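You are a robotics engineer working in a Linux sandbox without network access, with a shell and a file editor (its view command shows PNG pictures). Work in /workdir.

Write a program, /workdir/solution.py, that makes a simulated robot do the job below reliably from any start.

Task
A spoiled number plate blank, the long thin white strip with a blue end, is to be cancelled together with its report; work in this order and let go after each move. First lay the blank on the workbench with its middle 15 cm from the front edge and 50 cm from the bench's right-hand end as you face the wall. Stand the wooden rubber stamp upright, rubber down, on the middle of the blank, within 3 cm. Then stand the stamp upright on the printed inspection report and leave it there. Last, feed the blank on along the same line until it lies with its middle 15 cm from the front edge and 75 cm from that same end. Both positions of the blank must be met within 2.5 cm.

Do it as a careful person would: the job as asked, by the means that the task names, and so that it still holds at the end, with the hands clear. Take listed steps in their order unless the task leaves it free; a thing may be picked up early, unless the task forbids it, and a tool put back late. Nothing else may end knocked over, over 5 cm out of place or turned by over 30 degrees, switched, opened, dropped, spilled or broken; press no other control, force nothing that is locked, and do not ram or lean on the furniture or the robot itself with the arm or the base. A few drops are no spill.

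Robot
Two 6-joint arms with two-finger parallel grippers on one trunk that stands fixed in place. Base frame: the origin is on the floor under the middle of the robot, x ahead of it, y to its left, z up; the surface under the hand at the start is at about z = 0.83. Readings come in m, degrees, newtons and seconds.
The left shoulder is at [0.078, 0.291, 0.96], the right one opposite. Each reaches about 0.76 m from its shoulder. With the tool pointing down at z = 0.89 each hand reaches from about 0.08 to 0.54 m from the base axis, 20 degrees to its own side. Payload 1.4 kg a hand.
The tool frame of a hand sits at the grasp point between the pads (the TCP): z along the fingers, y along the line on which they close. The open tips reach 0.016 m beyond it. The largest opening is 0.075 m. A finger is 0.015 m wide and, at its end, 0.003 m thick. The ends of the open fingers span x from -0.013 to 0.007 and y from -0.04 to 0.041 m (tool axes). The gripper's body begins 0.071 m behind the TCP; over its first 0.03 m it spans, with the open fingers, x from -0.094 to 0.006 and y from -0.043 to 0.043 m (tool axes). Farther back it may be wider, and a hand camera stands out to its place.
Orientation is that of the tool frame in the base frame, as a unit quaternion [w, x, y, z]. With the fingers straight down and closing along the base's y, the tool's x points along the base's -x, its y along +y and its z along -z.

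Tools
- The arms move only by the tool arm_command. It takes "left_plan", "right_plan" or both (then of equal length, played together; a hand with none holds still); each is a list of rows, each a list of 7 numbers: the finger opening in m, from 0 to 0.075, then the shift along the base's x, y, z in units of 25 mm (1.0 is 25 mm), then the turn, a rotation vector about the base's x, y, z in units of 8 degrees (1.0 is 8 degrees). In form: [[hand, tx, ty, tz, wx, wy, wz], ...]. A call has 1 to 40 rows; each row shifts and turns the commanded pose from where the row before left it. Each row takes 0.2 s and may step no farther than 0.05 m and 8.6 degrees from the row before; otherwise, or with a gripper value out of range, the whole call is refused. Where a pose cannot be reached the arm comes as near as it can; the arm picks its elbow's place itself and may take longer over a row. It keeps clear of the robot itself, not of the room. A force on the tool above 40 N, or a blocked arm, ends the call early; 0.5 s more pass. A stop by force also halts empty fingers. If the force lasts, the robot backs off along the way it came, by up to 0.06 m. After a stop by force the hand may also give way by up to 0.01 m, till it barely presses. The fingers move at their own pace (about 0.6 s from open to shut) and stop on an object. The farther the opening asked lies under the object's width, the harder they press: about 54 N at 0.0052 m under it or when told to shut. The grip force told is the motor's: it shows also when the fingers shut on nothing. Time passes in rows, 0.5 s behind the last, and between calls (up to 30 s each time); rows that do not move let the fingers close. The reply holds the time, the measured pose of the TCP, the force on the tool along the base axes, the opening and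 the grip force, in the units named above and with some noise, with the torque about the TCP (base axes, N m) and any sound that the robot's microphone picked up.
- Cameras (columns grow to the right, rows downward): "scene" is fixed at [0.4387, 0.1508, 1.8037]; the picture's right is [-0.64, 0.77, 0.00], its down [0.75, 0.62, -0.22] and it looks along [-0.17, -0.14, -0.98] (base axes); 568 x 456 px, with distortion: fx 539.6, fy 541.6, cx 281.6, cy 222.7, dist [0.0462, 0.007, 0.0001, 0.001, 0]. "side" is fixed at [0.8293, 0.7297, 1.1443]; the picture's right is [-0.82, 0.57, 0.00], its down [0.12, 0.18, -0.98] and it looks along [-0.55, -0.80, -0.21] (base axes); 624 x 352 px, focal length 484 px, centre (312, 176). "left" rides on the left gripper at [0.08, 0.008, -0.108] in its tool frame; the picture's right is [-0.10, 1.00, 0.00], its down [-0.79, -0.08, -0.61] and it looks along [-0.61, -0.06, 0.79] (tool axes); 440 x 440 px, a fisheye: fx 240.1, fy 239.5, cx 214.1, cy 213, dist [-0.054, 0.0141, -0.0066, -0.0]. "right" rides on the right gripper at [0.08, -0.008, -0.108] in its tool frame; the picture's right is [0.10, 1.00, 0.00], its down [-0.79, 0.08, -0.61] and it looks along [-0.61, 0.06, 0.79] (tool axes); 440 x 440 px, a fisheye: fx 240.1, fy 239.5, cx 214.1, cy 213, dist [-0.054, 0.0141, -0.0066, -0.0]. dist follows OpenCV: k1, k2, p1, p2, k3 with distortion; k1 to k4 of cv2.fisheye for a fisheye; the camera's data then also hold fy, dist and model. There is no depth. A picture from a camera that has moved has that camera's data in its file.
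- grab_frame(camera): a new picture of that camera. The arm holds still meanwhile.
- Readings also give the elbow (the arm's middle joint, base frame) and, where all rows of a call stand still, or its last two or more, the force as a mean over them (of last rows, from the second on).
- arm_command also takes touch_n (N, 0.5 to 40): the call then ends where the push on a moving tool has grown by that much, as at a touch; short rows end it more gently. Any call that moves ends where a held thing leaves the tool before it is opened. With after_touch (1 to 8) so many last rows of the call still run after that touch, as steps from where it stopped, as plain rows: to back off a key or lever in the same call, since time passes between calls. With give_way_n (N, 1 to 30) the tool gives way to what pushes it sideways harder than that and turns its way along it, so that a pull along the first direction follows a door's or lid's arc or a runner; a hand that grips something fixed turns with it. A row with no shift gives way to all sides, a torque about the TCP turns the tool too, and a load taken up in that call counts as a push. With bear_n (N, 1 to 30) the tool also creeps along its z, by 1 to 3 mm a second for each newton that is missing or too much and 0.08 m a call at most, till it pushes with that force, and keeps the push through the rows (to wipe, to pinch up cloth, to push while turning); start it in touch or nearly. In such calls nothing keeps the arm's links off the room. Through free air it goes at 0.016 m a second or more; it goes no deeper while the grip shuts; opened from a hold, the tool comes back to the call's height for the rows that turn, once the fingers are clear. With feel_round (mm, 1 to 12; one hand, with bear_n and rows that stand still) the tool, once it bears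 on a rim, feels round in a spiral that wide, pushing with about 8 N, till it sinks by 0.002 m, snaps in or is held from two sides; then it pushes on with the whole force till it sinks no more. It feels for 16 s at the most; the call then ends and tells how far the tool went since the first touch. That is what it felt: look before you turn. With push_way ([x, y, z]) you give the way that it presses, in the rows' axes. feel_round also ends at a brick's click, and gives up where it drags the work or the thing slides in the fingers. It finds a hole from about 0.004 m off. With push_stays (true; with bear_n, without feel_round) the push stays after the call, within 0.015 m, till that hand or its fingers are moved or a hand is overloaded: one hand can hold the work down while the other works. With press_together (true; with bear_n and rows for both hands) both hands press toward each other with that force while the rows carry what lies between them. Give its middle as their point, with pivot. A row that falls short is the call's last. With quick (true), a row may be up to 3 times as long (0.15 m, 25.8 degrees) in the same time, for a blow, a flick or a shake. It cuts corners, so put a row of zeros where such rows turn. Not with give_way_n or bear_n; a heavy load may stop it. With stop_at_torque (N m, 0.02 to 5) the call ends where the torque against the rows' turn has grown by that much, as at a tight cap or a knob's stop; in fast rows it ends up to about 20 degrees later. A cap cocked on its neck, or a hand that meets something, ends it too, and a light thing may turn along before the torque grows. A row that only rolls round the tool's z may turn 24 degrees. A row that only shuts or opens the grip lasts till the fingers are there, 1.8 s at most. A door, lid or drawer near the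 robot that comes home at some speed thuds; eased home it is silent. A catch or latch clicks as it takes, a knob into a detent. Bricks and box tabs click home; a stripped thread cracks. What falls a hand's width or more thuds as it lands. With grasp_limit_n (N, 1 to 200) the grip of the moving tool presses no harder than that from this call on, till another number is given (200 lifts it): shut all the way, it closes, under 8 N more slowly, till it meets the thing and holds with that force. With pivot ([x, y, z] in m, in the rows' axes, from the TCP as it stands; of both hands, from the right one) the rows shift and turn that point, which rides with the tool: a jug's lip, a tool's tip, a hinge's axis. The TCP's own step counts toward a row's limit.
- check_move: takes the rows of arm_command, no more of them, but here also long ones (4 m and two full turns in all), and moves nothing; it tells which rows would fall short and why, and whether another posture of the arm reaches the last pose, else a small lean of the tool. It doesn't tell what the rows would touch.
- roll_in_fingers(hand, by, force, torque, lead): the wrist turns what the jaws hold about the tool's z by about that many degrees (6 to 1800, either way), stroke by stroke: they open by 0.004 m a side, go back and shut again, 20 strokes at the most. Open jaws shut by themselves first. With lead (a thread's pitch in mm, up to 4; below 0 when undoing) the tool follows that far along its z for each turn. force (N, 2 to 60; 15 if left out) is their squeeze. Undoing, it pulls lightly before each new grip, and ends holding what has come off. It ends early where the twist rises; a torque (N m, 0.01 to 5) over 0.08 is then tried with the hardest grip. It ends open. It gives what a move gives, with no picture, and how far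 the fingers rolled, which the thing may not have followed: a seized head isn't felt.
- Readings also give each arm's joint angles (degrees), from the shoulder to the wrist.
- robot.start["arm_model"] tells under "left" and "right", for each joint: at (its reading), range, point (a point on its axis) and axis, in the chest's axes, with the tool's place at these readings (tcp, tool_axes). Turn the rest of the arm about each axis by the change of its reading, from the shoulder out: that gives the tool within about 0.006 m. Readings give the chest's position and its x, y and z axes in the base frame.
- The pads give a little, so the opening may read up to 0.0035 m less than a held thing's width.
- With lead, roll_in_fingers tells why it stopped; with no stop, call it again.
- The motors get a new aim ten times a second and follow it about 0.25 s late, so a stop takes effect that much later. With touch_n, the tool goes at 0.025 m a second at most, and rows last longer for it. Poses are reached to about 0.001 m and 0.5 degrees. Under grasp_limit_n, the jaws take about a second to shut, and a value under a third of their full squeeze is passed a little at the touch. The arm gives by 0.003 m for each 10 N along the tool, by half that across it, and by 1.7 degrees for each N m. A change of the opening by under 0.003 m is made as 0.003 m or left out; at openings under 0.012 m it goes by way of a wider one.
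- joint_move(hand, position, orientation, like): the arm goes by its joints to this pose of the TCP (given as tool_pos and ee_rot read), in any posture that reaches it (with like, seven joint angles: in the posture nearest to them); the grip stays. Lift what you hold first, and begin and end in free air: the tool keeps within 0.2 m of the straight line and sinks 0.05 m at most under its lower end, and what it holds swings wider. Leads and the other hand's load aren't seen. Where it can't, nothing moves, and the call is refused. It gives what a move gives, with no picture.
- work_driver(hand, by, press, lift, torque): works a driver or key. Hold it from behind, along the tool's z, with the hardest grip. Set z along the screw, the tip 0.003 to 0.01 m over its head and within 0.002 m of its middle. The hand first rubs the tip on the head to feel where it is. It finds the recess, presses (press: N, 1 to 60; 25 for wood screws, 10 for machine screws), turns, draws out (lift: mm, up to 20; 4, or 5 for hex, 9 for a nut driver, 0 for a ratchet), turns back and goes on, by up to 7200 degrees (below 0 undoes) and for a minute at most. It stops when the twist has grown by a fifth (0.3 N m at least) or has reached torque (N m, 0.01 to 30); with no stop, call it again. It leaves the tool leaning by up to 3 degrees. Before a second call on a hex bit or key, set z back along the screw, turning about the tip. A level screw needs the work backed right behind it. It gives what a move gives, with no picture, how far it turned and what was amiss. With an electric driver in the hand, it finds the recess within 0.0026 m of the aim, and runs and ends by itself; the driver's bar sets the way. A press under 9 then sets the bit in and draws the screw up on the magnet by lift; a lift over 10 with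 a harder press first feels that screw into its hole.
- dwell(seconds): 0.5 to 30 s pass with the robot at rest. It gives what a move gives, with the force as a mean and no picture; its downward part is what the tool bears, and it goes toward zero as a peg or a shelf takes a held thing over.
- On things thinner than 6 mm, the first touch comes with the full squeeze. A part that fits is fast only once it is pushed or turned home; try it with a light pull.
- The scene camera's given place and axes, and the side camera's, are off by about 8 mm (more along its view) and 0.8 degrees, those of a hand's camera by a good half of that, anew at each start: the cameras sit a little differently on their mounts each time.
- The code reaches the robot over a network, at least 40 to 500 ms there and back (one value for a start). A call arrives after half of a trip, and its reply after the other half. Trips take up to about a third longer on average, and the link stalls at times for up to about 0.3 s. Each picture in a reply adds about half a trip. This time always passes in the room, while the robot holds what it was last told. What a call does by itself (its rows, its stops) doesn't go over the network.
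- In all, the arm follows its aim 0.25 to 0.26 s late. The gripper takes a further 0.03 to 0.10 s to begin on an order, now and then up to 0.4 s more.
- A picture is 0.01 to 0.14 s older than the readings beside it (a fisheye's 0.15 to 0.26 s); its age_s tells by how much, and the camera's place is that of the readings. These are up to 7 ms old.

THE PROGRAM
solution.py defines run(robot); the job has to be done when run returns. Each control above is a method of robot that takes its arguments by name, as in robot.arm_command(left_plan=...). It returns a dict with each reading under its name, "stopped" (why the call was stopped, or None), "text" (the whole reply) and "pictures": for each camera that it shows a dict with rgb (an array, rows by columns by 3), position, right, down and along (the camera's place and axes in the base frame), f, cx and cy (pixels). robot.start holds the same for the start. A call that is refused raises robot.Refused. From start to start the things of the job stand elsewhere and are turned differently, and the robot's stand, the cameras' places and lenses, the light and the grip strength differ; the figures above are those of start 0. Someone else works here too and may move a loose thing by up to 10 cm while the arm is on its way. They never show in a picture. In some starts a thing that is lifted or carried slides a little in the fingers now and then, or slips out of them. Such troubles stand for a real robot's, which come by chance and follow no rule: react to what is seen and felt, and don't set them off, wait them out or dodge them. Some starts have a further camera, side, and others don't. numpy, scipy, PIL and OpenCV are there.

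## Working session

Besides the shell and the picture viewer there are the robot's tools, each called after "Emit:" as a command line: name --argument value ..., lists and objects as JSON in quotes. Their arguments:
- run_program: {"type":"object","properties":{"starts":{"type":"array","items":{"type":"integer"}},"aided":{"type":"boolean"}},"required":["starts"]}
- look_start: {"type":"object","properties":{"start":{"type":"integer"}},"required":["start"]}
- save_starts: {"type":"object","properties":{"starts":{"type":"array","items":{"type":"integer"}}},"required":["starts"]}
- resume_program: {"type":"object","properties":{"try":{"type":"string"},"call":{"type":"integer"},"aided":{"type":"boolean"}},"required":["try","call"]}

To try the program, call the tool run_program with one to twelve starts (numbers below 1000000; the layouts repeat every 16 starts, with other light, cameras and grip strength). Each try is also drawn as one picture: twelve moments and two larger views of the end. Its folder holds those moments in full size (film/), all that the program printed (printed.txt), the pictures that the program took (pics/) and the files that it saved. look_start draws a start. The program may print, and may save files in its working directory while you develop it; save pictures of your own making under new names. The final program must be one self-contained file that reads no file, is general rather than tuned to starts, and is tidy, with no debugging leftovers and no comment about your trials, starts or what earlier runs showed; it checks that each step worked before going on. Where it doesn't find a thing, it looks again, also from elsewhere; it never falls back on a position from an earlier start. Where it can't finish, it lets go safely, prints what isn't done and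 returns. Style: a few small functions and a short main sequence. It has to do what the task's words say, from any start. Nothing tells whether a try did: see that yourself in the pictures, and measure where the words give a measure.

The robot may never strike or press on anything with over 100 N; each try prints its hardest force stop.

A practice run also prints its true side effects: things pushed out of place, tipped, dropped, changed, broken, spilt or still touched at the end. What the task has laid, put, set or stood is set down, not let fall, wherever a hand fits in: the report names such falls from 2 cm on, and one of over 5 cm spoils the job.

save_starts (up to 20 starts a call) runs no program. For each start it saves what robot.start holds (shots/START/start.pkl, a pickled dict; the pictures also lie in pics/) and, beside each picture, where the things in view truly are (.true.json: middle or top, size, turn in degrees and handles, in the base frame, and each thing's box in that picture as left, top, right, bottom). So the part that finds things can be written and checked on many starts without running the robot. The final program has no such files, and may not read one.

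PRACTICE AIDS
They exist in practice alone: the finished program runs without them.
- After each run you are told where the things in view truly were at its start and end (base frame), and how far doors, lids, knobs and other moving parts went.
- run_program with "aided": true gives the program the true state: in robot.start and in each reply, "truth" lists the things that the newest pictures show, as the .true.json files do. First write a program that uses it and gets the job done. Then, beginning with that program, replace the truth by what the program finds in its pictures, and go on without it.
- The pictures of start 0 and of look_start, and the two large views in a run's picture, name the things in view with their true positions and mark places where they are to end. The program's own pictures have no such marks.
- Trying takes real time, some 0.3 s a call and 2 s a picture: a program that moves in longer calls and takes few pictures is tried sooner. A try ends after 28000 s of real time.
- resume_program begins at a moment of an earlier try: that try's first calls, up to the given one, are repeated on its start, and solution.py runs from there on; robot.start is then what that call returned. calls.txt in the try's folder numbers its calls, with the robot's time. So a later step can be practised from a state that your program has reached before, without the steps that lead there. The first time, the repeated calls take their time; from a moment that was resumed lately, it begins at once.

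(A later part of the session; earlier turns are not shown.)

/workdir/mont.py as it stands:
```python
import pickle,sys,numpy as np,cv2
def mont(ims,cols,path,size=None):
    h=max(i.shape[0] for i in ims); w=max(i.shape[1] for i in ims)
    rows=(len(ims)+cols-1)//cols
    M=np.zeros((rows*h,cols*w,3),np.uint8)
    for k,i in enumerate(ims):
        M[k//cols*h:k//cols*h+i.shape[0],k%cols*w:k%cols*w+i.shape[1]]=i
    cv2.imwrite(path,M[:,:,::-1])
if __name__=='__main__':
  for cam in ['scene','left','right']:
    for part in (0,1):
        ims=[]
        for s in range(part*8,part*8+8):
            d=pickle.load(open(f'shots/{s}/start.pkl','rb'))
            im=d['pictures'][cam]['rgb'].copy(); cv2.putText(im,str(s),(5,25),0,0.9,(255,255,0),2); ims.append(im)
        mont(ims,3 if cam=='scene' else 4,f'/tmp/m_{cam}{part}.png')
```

```bash
cd /workdir; ls runs/002_start0 runs/002_start0/pics | head -80; cut -c1-260 runs/002_start0/printed.txt | grep -v -E '^(left_|right_|chest|clock)' | head -50
```

```text
runs/002_start0:
calls.txt
film
film.png
p00_right_corner.pkl
p01_scene_.pkl
p02_left_.pkl
p03_right_above.pkl
p04_right_after.pkl
p05_left_pre.pkl
p06_side_.pkl
p07_left_pre2.pkl
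p08_left_at.pkl
p09_side_.pkl
p10_left_shut.pkl
p11_left_lift.pkl
p12_side_.pkl
p13_left_over.pkl
p14_side_.pkl
p15_left_rel.pkl
p16_right_pre.pkl
p17_side_.pkl
p18_right_at.pkl
p19_side_.pkl
p20_right_over.pkl
p21_side_.pkl
p22_right_rel.pkl
p23_scene_.pkl
pics
printed.txt
solution.py

runs/002_start0/pics:
000_left.json
000_left.png
000_right.json
000_right.png
000_scene.json
000_scene.png
000_side.json
000_side.png
003_right.json
003_right.png
005_scene.json
005_scene.png
006_left.json
006_left.png
008_right.json
008_right.png
015_right.json
015_right.png
019_left.json
019_left.png
020_side.json
020_side.png
022_left.json
022_left.png
024_left.json
024_left.png
025_side.json
025_side.png
028_left.json
028_left.png
030_left.json
030_left.png
031_side.json
031_side.png
034_left.json
034_left.png
035_side.json
035_side.png
039_left.json
039_left.png
043_right.json
043_right.png
044_side.json
044_side.png
047_right.json
047_right.png
048_side.json
<class 'list'>
right 13 {} -> 2.6 [0.2722, -0.4273, 1.0337] [-63.5 179.5 -63.3] F [-2.4, 2.7, -2.9] w 0.0749 0.0 None []
left 11 {} -> 5.0 [0.2611, 0.3688, 1.0321] [168.8 179.4 168.6] F [-1.7, -0.8, -2.1] w 0.0749 0.0 None []
{'name': 'plate blank', 'centre': [0.378, -0.01, 0.831], 'size': [0.52, 0.11, 0.001], 'yaw': -90.0, 'tilt': 0, 'foot_top_z': [0.83, 0.831]}
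right 15 {} -> 8.9 [0.3688, -0.0107, 1.0017] [  1.4 150.3   0.9] F [-0.5, -2.6, -2.2] w 0.0749 0.1 None []
right 5 {} -> 10.6 [0.3715, -0.0092, 0.8686] [  0.5 149.4   0.8] F [0.8, 0.8, 2.2] w 0.0749 0.0 None []
right 12 {'touch_n': 3} -> 13.1 [0.3708, -0.0098, 0.8492] [  0.7 149.3   1. ] F [-1.6, -2.2, -0.3] w 0.0749 0.2 stopped in row 9 (right hand): the force on the tool changed by as much as was asked; the commanded pose now lies on the row's line, as far along as
right joints allow a turn about the tool's z of: [70.0, -170.0]
stopped in row 9 (right hand): the force on the tool changed by as much as was asked; the commanded pose now lies on the row's line, as far along as the tool got
right 20 {'bear_n': 6} -> 17.6 [0.4751, -0.1833, 0.8459] [  4.3 142.9   4.3] F [-0.2, 3.2, 5.9] w 0.0749 0.0 None []
right joints allow a turn about the tool's z of: [100.0, -140.0]
right 6 {} -> 19.4 [0.4483, -0.1976, 0.9615] [  0.4 150.5   0.5] F [-2.3, -1.2, -3.1] w 0.0749 0.0 None []
{'name': 'plate blank', 'centre': [0.468, -0.17, 0.831], 'size': [0.52, 0.11, 0.001], 'yaw': -90.0, 'tilt': 0, 'foot_top_z': [0.83, 0.831]} [ 0.44 -0.2 ]
right 13 {} -> 22.6 [0.2923, -0.4805, 1.0444] [ -4.8 174.5  -4.7] F [-2.9, 2.8, -2.1] w 0.0749 0.1 None []
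left 8 {} -> 24.7 [0.3029, 0.3087, 0.9839] [  1.5 125.2  -0.3] F [-1.0, 1.4, 0.8] w 0.0749 0.1 None []
left 3 {} -> 26.2 [0.342, 0.3097, 0.9206] [  2.  124.8  -0. ] F [2.3, 0.1, 2.8] w 0.0749 0.0 None []
left 6 {} -> 28.1 [0.3796, 0.3112, 0.8857] [ 2.100e+00  1.258e+02 -1.000e-01] F [-4.4, -0.2, -0.4] w 0.0749 0.1 None []
left 1 {'grasp_limit_n': 30} -> 31.0 [0.3818, 0.3108, 0.8875] [  2.3 125.5   0.5] F [-2.3, 1.6, 0.3] w 0.0304 27.4 None []
left joints allow a turn about the tool's z of: [120.0, -120.0]
left 3 {} -> 32.3 [0.3821, 0.3118, 0.9083] [  2.4 126.1   0.4] F [1.0, -0.4, -3.5] w 0.0304 27.8 None []
{'name': 'rubber stamp', 'centre': [0.384, 0.313, 0.89], 'size': [0.062, 0.032, 0.078], 'yaw': -90.0, 'tilt': 1, 'foot_top_z': [0.85, 0.929], 'handles': [[0.384, 0.313, 0.911]]}
left 25 {} -> 38.2 [0.471, -0.167, 0.9204] [-4.850e+01  1.241e+02 -1.000e-01] F [-6.0, 7.7, -1.6] w 0.0304 27.5 None []
{'name': 'rubber stamp', 'centre': [0.473, -0.178, 0.9], 'size': [0.062, 0.032, 0.078], 'yaw': -140.0, 'tilt': 1, 'foot_top_z': [0.861, 0.94], 'handles': [[0.473, -0.178, 0.922]]}
left 14 {'touch_n': 2} -> 39.5 [0.4715, -0.1656, 0.9159] [-4.820e+01  1.247e+02 -1.000e-01] F [-0.2, 0.0, -0.6] w 0.0304 26.1 stopped in row 3 (left hand): the force on the tool changed by as much as was asked; the commanded pose now lies on the row's line, as
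left joints allow a turn about the tool's z of: [120.0, -120.0]
stopped in row 3 (left hand): the force on the tool changed by as much as was asked; the commanded pose now lies on the row's line, as far along as the tool got
left 1 {} -> 41.5 [0.4708, -0.1658, 0.9156] [-48.2 124.8   0. ] F [-1.1, 2.3, -1.7] w 0.0749 0.0 None []
left 3 {} -> 42.7 [0.4297, -0.1194, 0.9615] [-48.4 124.5   0. ] F [6.7, -7.4, 1.3] w 0.0749 0.0 None []
{'name': 'rubber stamp', 'centre': [0.473, -0.176, 0.87], 'size': [0.062, 0.032, 0.078], 'yaw': -140.0, 'tilt': 0, 'foot_top_z': [0.831, 0.909], 'handles': [[0.473, -0.176, 0.892]]}
left 21 {} -> 47.4 [0.2609, 0.4026, 1.0434] [-27.6 175.  -24.4] F [-2.9, -1.8, -3.2] w 0.0749 0.0 None []
right 11 {} -> 50.2 [0.4258, -0.191, 0.9785] [ 16.7 121.7   0. ] F [0.1, 0.3, 2.6] w 0.0749 0.0 None []
right 10 {} -> 53.0 [0.468, -0.1765, 0.8886] [ 16.9 122.5   0. ] F [-2.4, -0.9, -0.8] w 0.0749 0.0 None []
right 1 {'grasp_limit_n': 30} -> 56.0 [0.4685, -0.177, 0.8887] [ 16.8 122.5  -0. ] F [-1.6, 0.0, 0.7] w 0.0304 25.8 None []
right 3 {} -> 57.3 [0.4711, -0.1766, 0.9039] [ 16.8 123.7  -0. ] F [-1.6, -0.2, -3.2] w 0.0304 25.3 None []
right 11 {} -> 60.1 [0.6817, -0.1169, 0.9237] [1.630e+01 1.213e+02 1.000e-01] F [-13.1, -3.2, -0.7] w 0.03 31.7 None []
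{'name': 'rubber stamp', 'centre': [0.685, -0.11, 0.904], 'size': [0.062, 0.032, 0.078], 'yaw': -140.0, 'tilt': 1, 'foot_top_z': [0.865, 0.944], 'handles': [[0.684, -0.11, 0.926]]}
right 15 {'touch_n': 2} -> 61.5 [0.6795, -0.1167, 0.9184] [1.64e+01 1.22e+02 1.00e-01] F [-1.9, -1.4, 0.8] w 0.03 32.0 stopped in row 3 (right hand): the force on the tool changed by as much as was asked; the commanded pose now lies on the row's line, as far a
right joints allow a turn about the tool's z of: [120.0, -120.0]
stopped in row 3 (right hand): the force on the tool changed by as much as was asked; the commanded pose now lies on the row's line, as far along as the tool got
right 1 {} -> 62.7 [0.6795, -0.1167, 0.9183] [1.64e+01 1.22e+02 1.00e-01] F [-3.8, -0.8, -0.2] w 0.0749 0.1 None []
right 3 {} -> 63.9 [0.6189, -0.1358, 0.9576] [ 16.5 122.2   0.2] F [8.9, 2.9, 0.6] w 0.0749 0.1 None []
{'name': 'rubber stamp', 'centre': [0.701, -0.105, 0.869], 'size': [0.062, 0.032, 0.078], 'yaw': -144.0, 'tilt': 0, 'foot_top_z': [0.83, 0.908], 'handles': [[0.701, -0.105, 0.891]]}
right 18 {} -> 68.0 [0.299, -0.4813, 1.0449] [  6.7 173.5   5.5] F [-2.2, 2.8, -1.9] w 0.0749 0.1 None []
```

View /workdir/runs/002_start0/film.png

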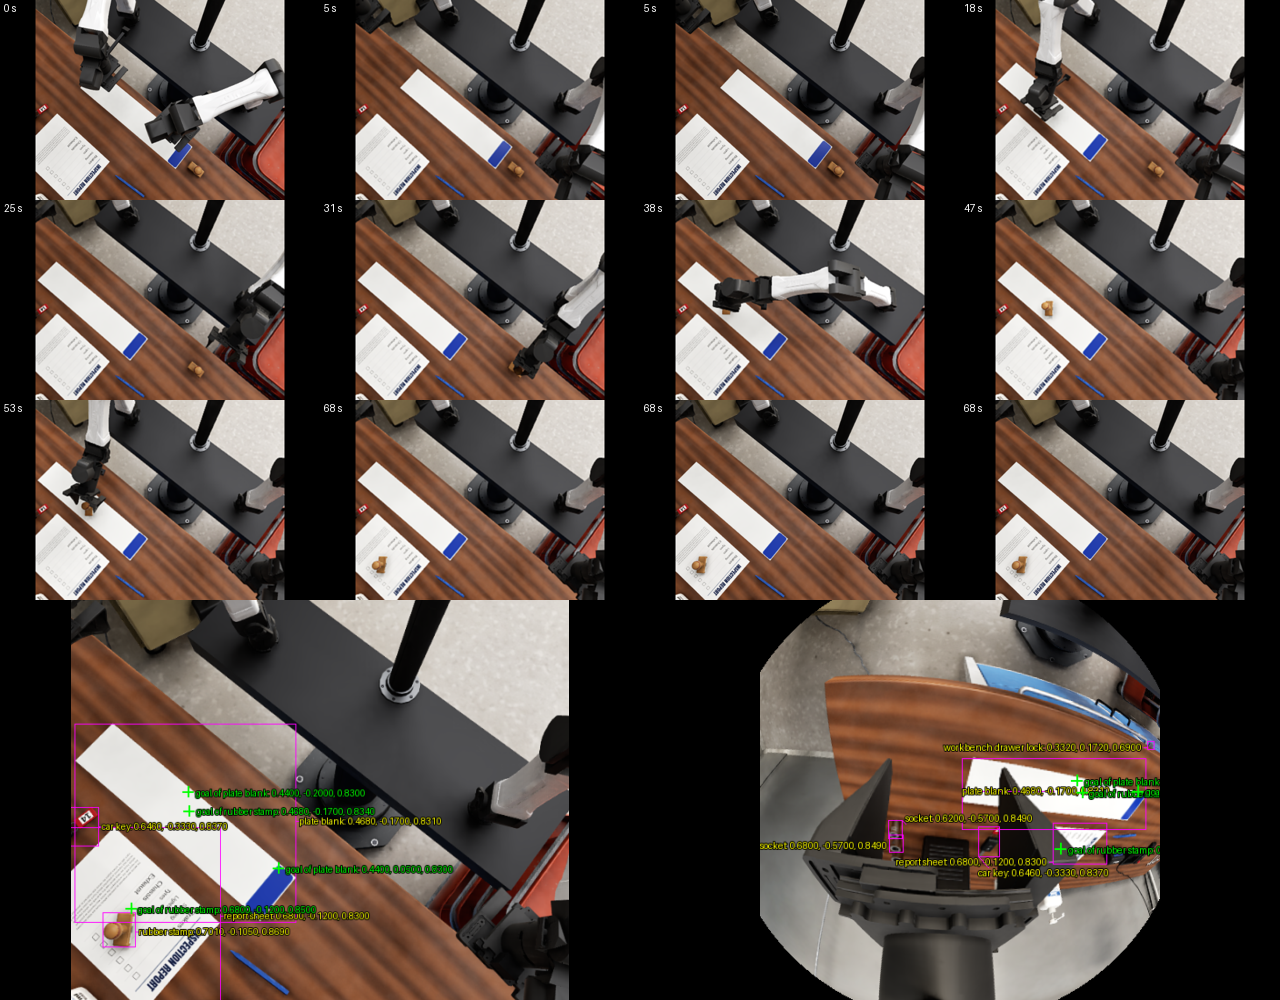

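```bash
cd /workdir; cat > show.py <<'E'
import sys,pickle,glob,cv2,numpy as np
from mont import mont
d=sys.argv[1]; cols=int(sys.argv[2]); ims=[]
for k in sys.argv[3:]:
    f=sorted(glob.glob(f'{d}/p{int(k):02d}_*.pkl'))[0]
    p=pickle.load(open(f,'rb')); p=p[0] if isinstance(p,tuple) else p
    im=p['rgb'].copy(); cv2.putText(im,f.split('/')[-1][:-4],(5,20),0,0.6,(255,255,0),2); ims.append(im)
mont(ims,cols,'/tmp/v.png')
E
python3 show.py runs/002_start0 3 0 3 5 7 10 11 9 12 14
```

```text
(no output)
```

View /tmp/v.png

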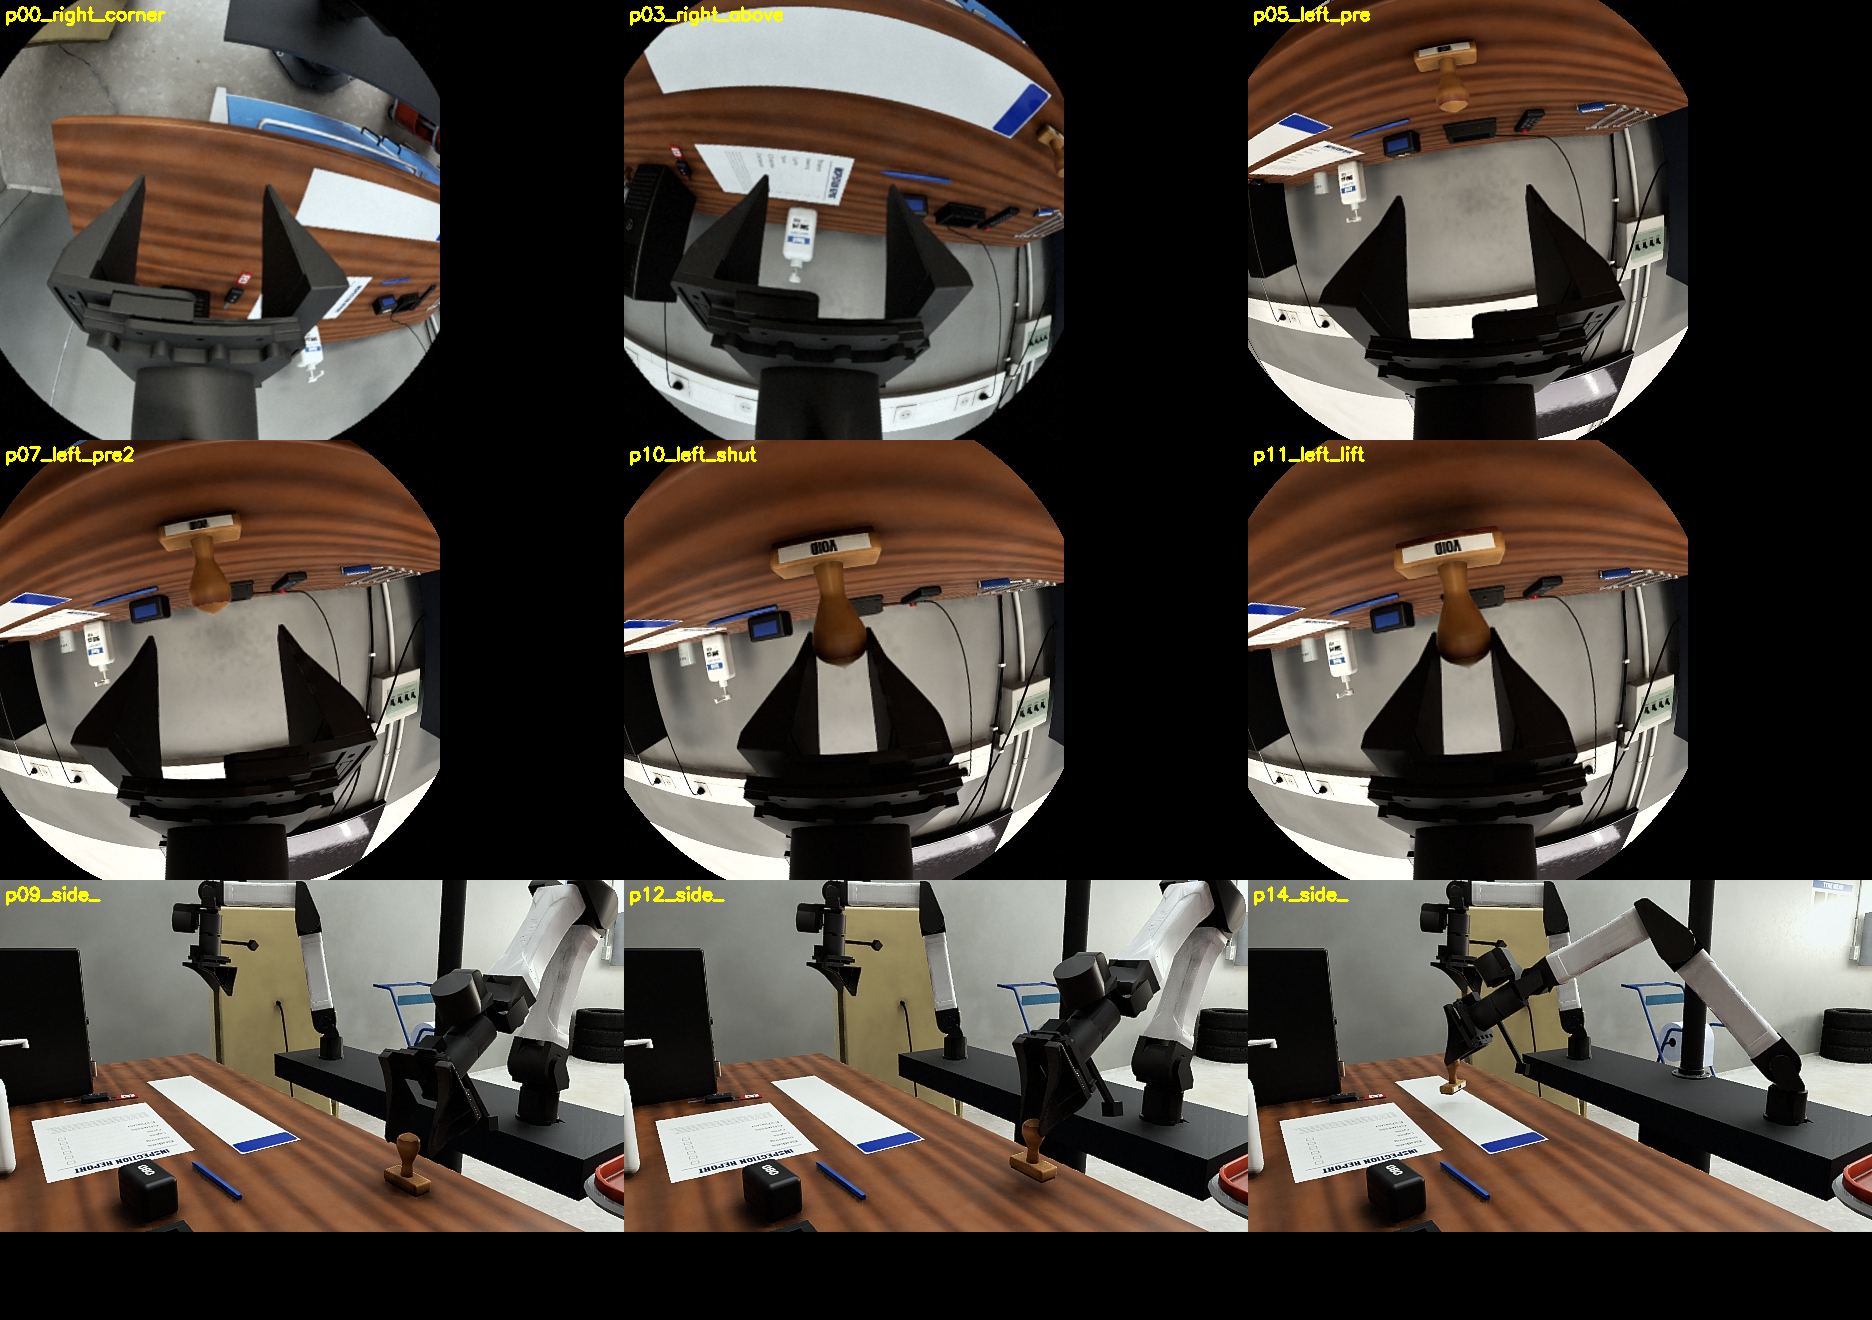

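```bash
cd /workdir; cat > base.py <<'E'
import numpy as np, cv2, pickle
from scipy.spatial.transform import Rotation as Rot
np.set_printoptions(suppress=True,precision=4,linewidth=200)
OPEN=0.075
def ori(yaw,pitch,roll=0):
    return Rot.from_euler('ZYZ',[yaw,180-pitch,roll],degrees=True)
class B:
    def __init__(s,robot):
        s.r=robot; s.st=dict(robot.start); s.grip={'left':OPEN,'right':OPEN}; s.T={}; s.upd(robot.start); s.n=0
        s.aim={h:s.pose(h) for h in s.grip}
    def upd(s,rep):
        s.st.update(rep)
        for t in rep.get('truth') or []: s.T[t['name']]=t
        return rep
    def pose(s,h):
        q=s.st[h+'_ee_rot']; return np.array(s.st[h+'_tool_pos']),Rot.from_quat([q[1],q[2],q[3],q[0]])
    def rows(s,h,P,O=None,step=0.03,turn=7):
        p,o=s.aim[h]; O=o if O is None else O; d=np.array(P)-p; w=(O*o.inv()).as_rotvec(degrees=True)
        n=max(1,int(np.ceil(max(np.linalg.norm(d)/step,np.linalg.norm(w)/turn))))
        s.aim[h]=(np.array(P,float),O)
        return [[s.grip[h],*(d/n/0.025),*(w/n/8)]]*n
    def rep(s,h,tag,rep):
        p,o=s.pose(h); P,O=s.aim[h]
        print(h[0],tag,rep['clock'],P,'err',((p-P)*1000).round(1),(o*O.inv()).as_rotvec(degrees=True).round(1),'F',rep[h+'_wrist_force'],'w',rep[h+'_grip_width'],rep['stopped'] or '')
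    def cmd(s,h,rows,**k):
        rep=s.upd(s.r.arm_command(**{h+'_plan':[[float(v) for v in r] for r in rows]},**k)); s.rep(h,f'{len(rows)}{k or ""}',rep)
        return rep
    def dwell(s,h,t):
        s.rep(h,f'dwell{t}',s.upd(s.r.dwell(seconds=t)))
    def go(s,h,P,O=None,step=0.03,still=0,**k):
        return s.cmd(h,s.rows(h,P,O,step)+[[s.grip[h],0,0,0,0,0,0]]*still,**k)
    def by(s,h,d,**k): return s.go(h,s.aim[h][0]+d,**k)
    def fingers(s,h,w,**k):
        s.grip[h]=w; return s.cmd(h,[[w,0,0,0,0,0,0]],**k)
    def pic(s,c,tag=''):
        rep=s.upd(s.r.grab_frame(camera=c)); p=rep['pictures'][c]
        pickle.dump((p,dict(s.T)),open(f'p{s.n:02d}_{c}_{tag}.pkl','wb')); s.n+=1
        return p
E
cat > exp.py <<'E'
def run(robot):
    b=B(robot); h='right'
    b.go('left',(0.25,0.45,1.03),ori(20,20))
    for P,O in [((0.3,-0.5,1.03),ori(-20,15)),((0.5,-0.2,0.95),ori(13,58)),((0.68,-0.12,0.93),ori(15,58)),((0.68,-0.12,0.90),ori(15,58))]:
        b.go(h,P,O); b.dwell(h,0.5); b.dwell(h,1); b.dwell(h,2)
    b.go(h,(0.5,-0.2,0.97),ori(13,40))
    c=np.array(b.T['plate blank']['centre'])
    b.go(h,(c[0],c[1],0.95),ori(0,20))
    b.go(h,(c[0],c[1],0.86),still=5)
    for i in range(7):
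        b.by(h,[0,0,-0.005],step=0.005,still=3)
    b.pic('scene'); print(b.T['plate blank']['centre'],b.T['plate blank']['yaw'])
    b.by(h,[0,-0.15,0],step=0.01); b.dwell(h,1); b.pic('scene'); print(b.T['plate blank']['centre'],b.T['plate blank']['yaw'])
    b.by(h,[0.06,0,0],step=0.01); b.dwell(h,1); b.pic('scene'); print(b.T['plate blank']['centre'],b.T['plate blank']['yaw'])
    b.by(h,[0,0,0.005],step=0.01); b.dwell(h,1)
    b.by(h,[-0.06,0,0],step=0.01); b.dwell(h,1); b.pic('scene'); print(b.T['plate blank']['centre'],b.T['plate blank']['yaw'])
    b.go(h,b.aim[h][0],ori(10,20),still=3); b.pic('scene'); print(b.T['plate blank']['centre'],b.T['plate blank']['yaw'])
    b.go(h,b.aim[h][0],ori(0,20),still=3); b.pic('scene'); print(b.T['plate blank']['centre'],b.T['plate blank']['yaw'])
    b.by(h,[0,0,0.005],step=0.01); b.dwell(h,1)
    b.by(h,[0.06,0.05,0],step=0.01); b.dwell(h,1); b.pic('scene'); print(b.T['plate blank']['centre'],b.T['plate blank']['yaw'])
    b.by(h,[0,0,0.05],step=0.01); b.dwell(h,1); b.pic('scene'); print(b.T['plate blank']['centre'],b.T['plate blank']['yaw'])
E
cat base.py exp.py > solution.py
```

```text
(no output)
```

Emit:
run_program --starts '[0]' --aided true

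```text
start 0: the program ran to its end; ended at 78 s after 51 calls; force stops 0; side effects: none; picture: runs/003_start0/film.png
truly, at the start (base frame, m): plate blank middle [0.378, -0.01, 0.831], turned -90.0 degrees; workbench top top [0.655, 0.1, 0.83], turned -90.0 degrees; rubber stamp middle [0.384, 0.311, 0.869], turned -90.0 degrees; report sheet middle [0.68, -0.12, 0.83], its own corners [[0.572, -0.267, 0.83], [0.782, -0.27, 0.831], [0.788, 0.026, 0.831], [0.578, 0.03, 0.83]], 100% lying open; workbench drawer lock middle [0.332, 0.172, 0.69], turned to 90.0 degrees (shut 0.0, open 90.0); pen middle [0.595, 0.15, 0.834], turned -85.0 degrees; workbench right drawer middle [0.51, -0.125, 0.654], slid to 0.0 (shut 0.0, open 0.44); diagnostic adapter middle [0.69, 0.17, 0.855], turned -82.0 degrees; car key middle [0.646, -0.333, 0.837], turned -10.0 degrees; computer power key middle [0.642, -0.445, 0.989], slid to -0.0 (shut 0.0, open 0.004)
truly, at the end (base frame, m): plate blank middle [0.443, -0.112, 0.831], turned -95.0 degrees; workbench top top [0.655, 0.1, 0.83], turned -90.0 degrees; rubber stamp middle [0.384, 0.311, 0.869], turned -90.0 degrees; report sheet middle [0.68, -0.12, 0.83], its own corners [[0.572, -0.267, 0.83], [0.782, -0.27, 0.831], [0.788, 0.026, 0.831], [0.578, 0.03, 0.83]], 100% lying open; workbench right drawer middle [0.51, -0.125, 0.654], slid to 0.0 (shut 0.0, open 0.44); car key middle [0.646, -0.333, 0.837], turned -10.0 degrees; pen middle [0.595, 0.15, 0.834], turned -85.0 degrees; workbench drawer lock middle [0.332, 0.172, 0.69], turned to 90.0 degrees (shut 0.0, open 90.0); diagnostic adapter middle [0.69, 0.17, 0.855], turned -82.0 degrees; computer power key middle [0.642, -0.445, 0.989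], slid to -0.0 (shut 0.0, open 0.004); sanitiser bottle middle [0.85, -0.06, 0.907], turned -90.0 degrees; sanitiser pump middle [0.839, -0.06, 1.015], slid to -0.0 (shut 0.0, open 0.013)
truly, parts that move: workbench drawer lock turns from 0 (shut) to 90 (open) degrees: 90 at the start, 90 to 90 on the way, 90 at the end; workbench right drawer slides from 0 (shut) to 440 (open) mm: 0 at the start, 0 to 0 on the way, 0 at the end; computer power key slides from 0 (shut) to 4 (open) mm: -0 at the start, -0 to -0 on the way, -0 at the end; sanitiser pump slides from 0 (shut) to 13 (open) mm: -0 at the start, -0 to -0 on the way, -0 at the end; workbench right door turns from 0 (shut) to 105 (open) degrees: 0 at the start, 0 to 0 on the way, 0 at the end
r [3.1 1.1 6.2] [ 0.5 -0.2  0.3] F [0.6, -0.3, 1.3] w 0.0749 
r 5 42.4 [ 0.378 -0.01   0.85 ] err [2.6 0.7 4.9] [ 0.5 -0.1  0.3] F [0.0, -0.9, 2.0] w 0.0749 
r 5 44.0 [ 0.378 -0.01   0.845] err [2.9 0.9 6.1] [ 0.5 -0.2  0.3] F [1.3, -0.5, 1.3] w 0.0749 
r 5 45.6 [ 0.378 -0.01   0.84 ] err [3.5 1.9 9.9] [ 0.6 -0.4  0.3] F [0.0, -0.4, 3.4] w 0.0749 
r 5 47.2 [ 0.378 -0.01   0.835] err [ 3.5  2.  14.4] [ 0.6 -0.4  0.3] F [1.6, 1.3, 7.7] w 0.0749 
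r 5 48.8 [ 0.378 -0.01   0.83 ] err [ 3.6  2.1 19. ] [ 0.8 -0.4  0.4] F [1.5, 1.6, 10.2] w 0.0746 
r 5 50.4 [ 0.378 -0.01   0.825] err [ 3.7  2.1 23.7] [ 0.9 -0.5  0.4] F [1.7, 1.0, 11.0] w 0.0746 
[0.378, -0.01, 0.831] -90.0
r 15 54.1 [ 0.378 -0.16   0.825] err [27.3 20.9 22.2] [ 3.3 -6.7  0.8] F [3.0, 6.0, 6.5] w 0.0746 
r dwell1 55.7 [ 0.378 -0.16   0.825] err [27.3 20.9 22.1] [ 3.3 -6.7  0.8] F [0.7, 4.2, 7.5] w 0.0749 
[0.401, -0.136, 0.831] -90.0
r 6 57.6 [ 0.438 -0.16   0.825] err [ 6.3 11.8 21.5] [ 2.7 -2.7  0.7] F [-5.9, -0.5, 8.6] w 0.0749 
r dwell1 59.2 [ 0.438 -0.16   0.825] err [ 6.3 11.8 21.6] [ 2.7 -2.7  0.7] F [-5.8, 0.1, 9.2] w 0.0749 
[0.437, -0.144, 0.831] -90.0
r 1 60.1 [ 0.438 -0.16   0.83 ] err [ 6.4 11.7 16.9] [ 2.7 -2.7  0.7] F [-7.4, -1.3, 5.9] w 0.0749 
r dwell1 61.6 [ 0.438 -0.16   0.83 ] err [ 6.4 11.7 16.8] [ 2.7 -2.7  0.7] F [-6.8, -0.8, 6.0] w 0.0749 
r 6 63.4 [ 0.378 -0.16   0.83 ] err [30.6  9.8 16.9] [ 2.7 -6.7 -0.9] F [2.6, -1.2, 5.0] w 0.0749 
r dwell1 65.0 [ 0.378 -0.16   0.83 ] err [30.5  9.8 16.9] [ 2.7 -6.7 -0.9] F [4.3, -0.1, 5.0] w 0.0749 
[0.408, -0.147, 0.831] -95.0
r 5 66.7 [ 0.378 -0.16   0.83 ] err [31.1 10.7 17.8] [ 2.5 -7.2 -1.6] F [4.4, 1.4, 3.4] w 0.0749 
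[0.408, -0.147, 0.831] -95.0
r 5 68.4 [ 0.378 -0.16   0.83 ] err [26.6 10.2 17.2] [ 2.7 -6.4  0.1] F [0.5, -1.8, 3.9] w 0.0749 
[0.408, -0.147, 0.831] -95.0
r 1 69.3 [ 0.378 -0.16   0.835] err [24.8  9.7 12.3] [ 2.6 -5.9 -0.5] F [3.8, 0.1, 2.0] w 0.0749 
r dwell1 70.9 [ 0.378 -0.16   0.835] err [24.8  9.8 12.1] [ 2.6 -5.9 -0.5] F [1.7, 0.3, 3.5] w 0.0749 
r 8 73.1 [ 0.438 -0.11   0.835] err [ 3.3 -2.3 13.6] [ 0.8 -1.7  0.1] F [-7.0, -5.3, 4.6] w 0.0749 
r dwell1 74.7 [ 0.438 -0.11   0.835] err [ 3.3 -2.3 13.7] [ 0.8 -1.7  0.1] F [-6.3, -4.7, 5.2] w 0.0749 
[0.443, -0.112, 0.831] -95.0
r 6 76.6 [ 0.438 -0.11   0.885] err [-1.3 -2.  -7.1] [-0.4  0.7  0.1] F [-0.9, -2.8, -2.8] w 0.0749 
r dwell1 78.2 [ 0.438 -0.11   0.885] err [-1.3 -2.  -7.1] [-0.4  0.7  0.1] F [-0.6, 0.0, -3.6] w 0.0749 
[0.443, -0.112, 0.831] -95.0
```

```bash
cd /workdir; cat $(ls -d runs/* | tail -1)/printed.txt | cut -c1-200
```

```text
l 11 2.8 [0.25 0.45 1.03] err [-5.3 -2.3 -1.1] [-0.2  0.8  0.2] F [-0.9, -3.1, -3.9] w 0.0749 
r 12 5.8 [ 0.3  -0.5   1.03] err [-4.3  2.  -0.4] [0.  0.4 0. ] F [-2.2, 4.2, -3.1] w 0.0749 
r dwell0.5 6.8 [ 0.3  -0.5   1.03] err [-4.   1.3  0.6] [-0.1  0.3  0. ] F [-2.0, 3.0, -2.0] w 0.0749 
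r dwell1 8.4 [ 0.3  -0.5   1.03] err [-4.   1.3  0.6] [-0.1  0.3  0. ] F [-2.0, 3.3, -3.4] w 0.0749 
r dwell2 11.0 [ 0.3  -0.5   1.03] err [-4.   1.3  0.6] [-0.1  0.3  0. ] F [-1.3, 2.7, -2.1] w 0.0749 
r 13 14.2 [ 0.5  -0.2   0.95] err [0.5 0.  3.9] [ 0.4 -0.3  0.2] F [-0.9, 0.0, 1.8] w 0.0749 
r dwell0.5 15.3 [ 0.5  -0.2   0.95] err [0.4 0.1 3.9] [ 0.4 -0.2  0.2] F [-0.2, 0.0, 0.8] w 0.0749 
r dwell1 16.9 [ 0.5  -0.2   0.95] err [0.4 0.1 3.9] [ 0.4 -0.2  0.2] F [0.0, -0.9, 1.7] w 0.0749 
r dwell2 19.4 [ 0.5  -0.2   0.95] err [0.4 0.1 3.9] [ 0.4 -0.2  0.2] F [-0.2, -1.1, 1.9] w 0.0749 
r 7 21.4 [ 0.68 -0.12  0.93] err [ 0.9 -2.6  4.5] [ 0.3 -0.9  0.1] F [-13.3, -3.6, -1.8] w 0.0749 
r dwell0.5 22.5 [ 0.68 -0.12  0.93] err [ 0.9 -2.6  4.7] [ 0.4 -0.9  0.1] F [-7.7, -2.8, -1.7] w 0.0749 
r dwell1 24.1 [ 0.68 -0.12  0.93] err [ 0.9 -2.6  4.7] [ 0.4 -0.9  0.1] F [-7.3, -2.6, -1.4] w 0.0749 
r dwell2 26.6 [ 0.68 -0.12  0.93] err [ 0.9 -2.6  4.7] [ 0.4 -0.9  0.1] F [-7.1, -3.2, -0.4] w 0.0749 
r 2 27.6 [ 0.68 -0.12  0.9 ] err [ 2.5 -1.   9.8] [ 0.4 -0.9  0.1] F [0.4, -0.3, 2.9] w 0.0749 
r dwell0.5 28.7 [ 0.68 -0.12  0.9 ] err [ 2.5 -1.   9.9] [ 0.4 -0.9  0.3] F [0.0, -1.3, 1.9] w 0.0749 
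r dwell1 30.3 [ 0.68 -0.12  0.9 ] err [ 2.5 -1.   9.9] [ 0.4 -0.9  0.3] F [0.9, -0.5, 1.7] w 0.0749 
r dwell2 32.9 [ 0.68 -0.12  0.9 ] err [ 2.5 -1.   9.9] [ 0.4 -0.9  0.3] F [0.3, -1.1, 2.2] w 0.0749 
r 7 34.9 [ 0.5  -0.2   0.97] err [ 7.1  1.9 -2.5] [ 0.2 -0.6 -0.1] F [4.9, 2.6, 1.6] w 0.0749 
r 8 37.0 [ 0.378 -0.01   0.95 ] err [ 1.7 -2.2  2.6] [ 0.4 -0.   0.3] F [-5.6, -7.1, -2.4] w 0.0749 
r 8 39.2 [ 0.378 -0.01   0.86 ] err [3.6 1.7 6.8] [ 0.5 -0.2  0.3] F [1.1, 0.2, 1.1] w 0.0749 
r 5 40.8 [ 0.378 -0.01   0.855] err [3.1 1.1 6.2] [ 0.5 -0.2  0.3] F [0.6, -0.3, 1.3] w 0.0749 
r 5 42.4 [ 0.378 -0.01   0.85 ] err [2.6 0.7 4.9] [ 0.5 -0.1  0.3] F [0.0, -0.9, 2.0] w 0.0749 
r 5 44.0 [ 0.378 -0.01   0.845] err [2.9 0.9 6.1] [ 0.5 -0.2  0.3] F [1.3, -0.5, 1.3] w 0.0749 
r 5 45.6 [ 0.378 -0.01   0.84 ] err [3.5 1.9 9.9] [ 0.6 -0.4  0.3] F [0.0, -0.4, 3.4] w 0.0749 
r 5 47.2 [ 0.378 -0.01   0.835] err [ 3.5  2.  14.4] [ 0.6 -0.4  0.3] F [1.6, 1.3, 7.7] w 0.0749 
r 5 48.8 [ 0.378 -0.01   0.83 ] err [ 3.6  2.1 19. ] [ 0.8 -0.4  0.4] F [1.5, 1.6, 10.2] w 0.0746 
r 5 50.4 [ 0.378 -0.01   0.825] err [ 3.7  2.1 23.7] [ 0.9 -0.5  0.4] F [1.7, 1.0, 11.0] w 0.0746 
[0.378, -0.01, 0.831] -90.0
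r 15 54.1 [ 0.378 -0.16   0.825] err [27.3 20.9 22.2] [ 3.3 -6.7  0.8] F [3.0, 6.0, 6.5] w 0.0746 
r dwell1 55.7 [ 0.378 -0.16   0.825] err [27.3 20.9 22.1] [ 3.3 -6.7  0.8] F [0.7, 4.2, 7.5] w 0.0749 
[0.401, -0.136, 0.831] -90.0
r 6 57.6 [ 0.438 -0.16   0.825] err [ 6.3 11.8 21.5] [ 2.7 -2.7  0.7] F [-5.9, -0.5, 8.6] w 0.0749 
r dwell1 59.2 [ 0.438 -0.16   0.825] err [ 6.3 11.8 21.6] [ 2.7 -2.7  0.7] F [-5.8, 0.1, 9.2] w 0.0749 
[0.437, -0.144, 0.831] -90.0
r 1 60.1 [ 0.438 -0.16   0.83 ] err [ 6.4 11.7 16.9] [ 2.7 -2.7  0.7] F [-7.4, -1.3, 5.9] w 0.0749 
r dwell1 61.6 [ 0.438 -0.16   0.83 ] err [ 6.4 11.7 16.8] [ 2.7 -2.7  0.7] F [-6.8, -0.8, 6.0] w 0.0749 
r 6 63.4 [ 0.378 -0.16   0.83 ] err [30.6  9.8 16.9] [ 2.7 -6.7 -0.9] F [2.6, -1.2, 5.0] w 0.0749 
r dwell1 65.0 [ 0.378 -0.16   0.83 ] err [30.5  9.8 16.9] [ 2.7 -6.7 -0.9] F [4.3, -0.1, 5.0] w 0.0749 
[0.408, -0.147, 0.831] -95.0
r 5 66.7 [ 0.378 -0.16   0.83 ] err [31.1 10.7 17.8] [ 2.5 -7.2 -1.6] F [4.4, 1.4, 3.4] w 0.0749 
[0.408, -0.147, 0.831] -95.0
r 5 68.4 [ 0.378 -0.16   0.83 ] err [26.6 10.2 17.2] [ 2.7 -6.4  0.1] F [0.5, -1.8, 3.9] w 0.0749 
[0.408, -0.147, 0.831] -95.0
r 1 69.3 [ 0.378 -0.16   0.835] err [24.8  9.7 12.3] [ 2.6 -5.9 -0.5] F [3.8, 0.1, 2.0] w 0.0749 
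r dwell1 70.9 [ 0.378 -0.16   0.835] err [24.8  9.8 12.1] [ 2.6 -5.9 -0.5] F [1.7, 0.3, 3.5] w 0.0749 
r 8 73.1 [ 0.438 -0.11   0.835] err [ 3.3 -2.3 13.6] [ 0.8 -1.7  0.1] F [-7.0, -5.3, 4.6] w 0.0749 
r dwell1 74.7 [ 0.438 -0.11   0.835] err [ 3.3 -2.3 13.7] [ 0.8 -1.7  0.1] F [-6.3, -4.7, 5.2] w 0.0749 
[0.443, -0.112, 0.831] -95.0
r 6 76.6 [ 0.438 -0.11   0.885] err [-1.3 -2.  -7.1] [-0.4  0.7  0.1] F [-0.9, -2.8, -2.8] w 0.0749 
r dwell1 78.2 [ 0.438 -0.11   0.885] err [-1.3 -2.  -7.1] [-0.4  0.7  0.1] F [-0.6, 0.0, -3.6] w 0.0749 
[0.443, -0.112, 0.831] -95.0
```

```bash
cd /workdir; cat > aided.py <<'E'
import pickle
import numpy as np, cv2
from scipy.spatial.transform import Rotation as Rot
np.set_printoptions(suppress=True,precision=4,linewidth=200)
HANDS=('left','right'); OPEN=0.075
SHOULDER={'left':np.array([0.06,0.3]),'right':np.array([0.06,-0.3])}
CAM=np.array([0.08,0,-0.108]); TIP=np.array([0.005,0,0.016])
def ori(yaw,pitch): return Rot.from_euler('ZYZ',[yaw,180-pitch,0],degrees=True)
def bearing(h,p):
    d=np.asarray(p)[:2]-SHOULDER[h]; return np.degrees(np.arctan2(d[1],d[0]))
def stretch(h,p,o):
    w=np.asarray(p)-o.apply([0.045,0,0.24]); return np.hypot(np.linalg.norm(w[:2]-SHOULDER[h])-0.02,w[2]-0.96)
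def least_pitch(h,pts,lo=15,hi=60):
    for a in range(lo,hi):
        if all(stretch(h,p,ori(bearing(h,p),a))<0.47 for p in pts): return a
    return hi
class Rig:
    def __init__(s,robot):
        s.r=robot; s.st={}; s.T={}; s.upd(robot.start); s.n=0; s.z=0.83
        s.grip={h:OPEN for h in HANDS}; s.aim={h:s.pose(h) for h in HANDS}
    def upd(s,rep):
        s.st.update(rep)
        for t in rep.get('truth') or []:
            o=s.T.get(t['name'])
            if o and 'centre' in t and t['name']!='socket' and np.linalg.norm(np.subtract(t['centre'],o['centre']))>0.006: print('   moved',t['name'],o['centre'],t['centre'],t.get('yaw'),t.get('tilt'),rep['clock'])
            s.T[t['name']]=t
        return rep
    def pose(s,h):
        return np.array(s.st[h+'_tool_pos']),Rot.from_quat(np.roll(s.st[h+'_ee_rot'],-1))
    def move(s,goals,step=0.03,still=0,**k):
        d={h:(np.asarray(p)-s.aim[h][0],(o*s.aim[h][1].inv()).as_rotvec(degrees=True)) for h,(p,o) in goals.items()}
        n=int(min(40-still,max(1,*[np.ceil(max(np.linalg.norm(a)/step,np.linalg.norm(b)/7)) for a,b in d.values()])))
        plans={h+'_plan':[[s.grip[h],*map(float,a/n/0.025),*map(float,b/n/8)]]*n+[[s.grip[h],0,0,0,0,0,0]]*still for h,(a,b) in d.items()}
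        rep=s.upd(s.r.arm_command(**plans,**k))
        for h,(p,o) in goals.items():
            s.aim[h]=s.pose(h) if rep['stopped'] else (np.array(p,float),o)
            print(' ',h[0],rep['clock'],np.array(p),'err',((s.pose(h)[0]-p)*1000).round(0),round(np.degrees((s.pose(h)[1]*o.inv()).magnitude()),1),'F',rep[h+'_wrist_force'],'w',rep[h+'_grip_width'],rep['stopped'] or '')
        return not rep['stopped']
    def travel(s,goals):
        up={h:(np.r_[s.aim[h][0][:2],s.z+0.14],s.aim[h][1]) for h in goals if s.aim[h][0][2]<s.z+0.12}
        if up: s.move(up)
        s.move({h:(np.r_[p[:2],max(p[2],s.z+0.14)],o) for h,(p,o) in goals.items()},0.04)
        low={h:g for h,g in goals.items() if g[0][2]<s.z+0.14}
        if low: s.move(low)
    def settle(s,h,p,o,step=0.01):
        ok=s.move({h:(p,o)},step)
        for i in range(4):
            e=p-s.pose(h)[0]
            if not ok or np.linalg.norm(e)<0.003: break
            ok=s.move({h:(s.aim[h][0]+0.8*e,o)},step)
        return ok
    def fingers(s,h,w,**k):
        s.grip[h]=w; s.upd(s.r.arm_command(**{h+'_plan':[[w,0,0,0,0,0,0]]},**k)); print('  grip',h,s.st[h+'_grip_width'],s.st[h+'_finger_force'],s.st[h+'_tool_pos'])
    def pic(s,c,tag=''):
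        rep=s.upd(s.r.grab_frame(camera=c)); p=rep['pictures'][c]
        pickle.dump((p,dict(s.T),dict(s.grip)),open(f'p{s.n:02d}_{c}_{tag}.pkl','wb')); s.n+=1
        return p
    def tip(s,h):
        p,o=s.pose(h); return p+o.apply(TIP)
    def at(s,n): return np.array(s.T[n]['centre'][:2])
def cam_pose(cam,yaw,pitch):
    o=ori(yaw,pitch); return np.asarray(cam)-o.apply(CAM),o
def view_pose(g,h,xy,height,yaw=None,lo=15):
    yaw=bearing(h,xy) if yaw is None else yaw
    u=np.array([np.cos(np.radians(yaw)),np.sin(np.radians(yaw))])
    for a in range(lo,50,2):
        p,o=cam_pose(np.r_[xy-u*height*np.tan(np.radians(a+12)),g.z+height],yaw,a)
        if stretch(h,p,o)<0.48: break
    return p,o
def park(h):
    k=1 if h=='left' else -1
    return np.array([0.33,0.36*k,1.05]),ori(0,25)
def look_blank(g,xy,tag):
    h='right' if xy[1]<0 else 'left'; o='left' if h=='right' else 'right'
    for k in HANDS: g.grip[k]=OPEN
    g.travel({h:view_pose(g,h,xy,0.3,0),o:park(o)}); g.pic(h,tag); g.pic('scene',tag)
def slide(g,goal):
    c=g.at('plate blank'); a=np.radians(g.T['plate blank']['yaw']+180); u=np.array([np.cos(a),np.sin(a)]); v=np.array([0,1.])
    side={'left':0.17,'right':-0.17}; O={}; S={}
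    for h in HANDS:
        A,B=np.r_[c+side[h]*u,g.z+0.02],np.r_[goal+side[h]*v,g.z+0.02]
        O[h]=ori(bearing(h,(A+B)/2),least_pitch(h,[A,B])); S[h]=np.r_[A[:2],g.z]-O[h].apply(TIP); g.grip[h]=0.015
    g.travel({h:(S[h]+[0,0,0.09],O[h]) for h in HANDS})
    g.pic('left','hover'); g.pic('right','hover')
    if np.linalg.norm(g.at('plate blank')-c)>0.01: return
    g.move({h:(S[h]+[0,0,0.01],O[h]) for h in HANDS})
    g.move({h:(S[h]-[0,0,0.016],O[h]) for h in HANDS},0.006)
    t0={h:g.tip(h) for h in HANDS}; print('tips',t0)
    R=np.array([[u@v,-(u[0]*v[1]-u[1]*v[0])],[u[0]*v[1]-u[1]*v[0],u@v]])
    t1={h:goal+R@(t0[h][:2]-c) for h in HANDS}
    for i in range(10):
        e={h:t1[h]-g.tip(h)[:2] for h in HANDS}
        m=np.linalg.norm(e['left']+e['right'])/2; big=max(np.linalg.norm(x) for x in e.values())
        if m<0.003 and big<0.006: break
        f=min(1,0.08/big) if big>0.03 else 0.8
        g.move({h:(g.aim[h][0]+np.r_[f*e[h],0],O[h]) for h in HANDS},0.012)
    g.move({h:(g.pose(h)[0]+[0,0,0.006],O[h]) for h in HANDS},0.008)
    g.move({h:(g.aim[h][0]+[0,0,0.04],O[h]) for h in HANDS},0.015)
def carry(g,h,to):
    xy=g.at('rubber stamp'); o='left' if h=='right' else 'right'
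    g.travel({h:view_pose(g,h,xy,0.24),o:park(o)}); g.pic(h,'stamp'); xy=g.at('rubber stamp')
    K=np.r_[xy,g.z+0.063]; E=np.r_[to,g.z+0.063]
    a=least_pitch(h,[K,E],35,58); O=ori(bearing(h,K),a); O2=ori(bearing(h,E),a); print('pitch',a)
    g.travel({h:(K-O.apply([0,0,0.06])+[0,0,0.03],O)}); g.pic(h,'pre')
    if np.linalg.norm(g.at('rubber stamp')-xy)>0.005: return
    g.settle(h,K,O); g.pic(h,'at')
    g.fingers(h,0.0,grasp_limit_n=35)
    if not 0.02<g.st[h+'_grip_width']<0.04: g.fingers(h,OPEN); return
    p=g.pose(h)[0]; off=O.inv().apply(p-K); E=E+O2.apply(off); L=np.array([0,0,0.018])
    ok=g.settle(h,p+L,O)
    if ok and h=='left':
        M=np.r_[min(to[0],p[0]),p[1]-0.03,p[2]]; ok=g.move({h:(M+L,ori(bearing(h,M),a))},0.015)
    ok=ok and g.settle(h,E+L,O2,0.015)
    g.pic(h,'held'); print(g.T['rubber stamp'])
    if ok:
        for i in range(5):
            e=E-[0,0,0.001]-g.pose(h)[0]
            if e[2]>-0.002 or g.pose(h)[0][2]-g.aim[h][0][2]>0.02: break
            g.move({h:(g.aim[h][0]+[0,0,e[2]-0.002],O2)},0.004)
        g.pic(h,'down'); print(g.T['rubber stamp'])
    g.fingers(h,OPEN); p,O=g.pose(h)[0],g.aim[h][1]
    g.move({h:(p-O.apply([0,0,0.05])+[0,0,0.03],O)},0.02)
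    g.travel({h:view_pose(g,h,p[:2],0.24)}); g.pic(h,'placed'); g.pic('scene','placed'); print(g.T['rubber stamp'])
def run(robot):
    g=Rig(robot)
    top=g.T['workbench top']['top']; front=top[0]-0.365; end=top[1]-0.8
    g.travel({'right':cam_pose((front+0.02,-0.45,g.z+0.25),-30,10),'left':cam_pose((front+0.02,0.15,g.z+0.25),0,5)})
    g.pic('right','corner'); g.pic('left','edge')
    g.travel({h:park(h) for h in HANDS})
    for c in ('left','right','scene'): g.pic(c,'park')
    def lay(goal):
        for i in range(4):
            look_blank(g,g.at('plate blank'),'blank'); print('BLANK',g.at('plate blank')-goal,g.T['plate blank']['yaw'])
            if np.linalg.norm(g.at('plate blank')-goal)<0.01: break
            slide(g,goal)
    lay(np.array([front+0.15,end+0.5]))
    for i in range(4):
        carry(g,'left',g.at('plate blank')); e=g.at('rubber stamp')-g.at('plate blank'); print('STAMP',e)
        if np.linalg.norm(e)<0.015 or g.T['rubber stamp']['tilt']>20: break
    g.travel({'left':park('left'),'right':view_pose(g,'right',g.at('report sheet'),0.3,None,35)}); g.pic('right','report')
    for i in range(4):
        to=g.at('report sheet'); d=to-SHOULDER['right']; to=SHOULDER['right']+d*min(1,0.665/np.linalg.norm(d))
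        carry(g,'right',to); e=g.at('rubber stamp')-to; print('STAMP',e)
        if np.linalg.norm(e)<0.015 or g.T['rubber stamp']['tilt']>20: break
    lay(np.array([front+0.15,end+0.75]))
E
cp aided.py solution.py
```

```text
(no output)
```

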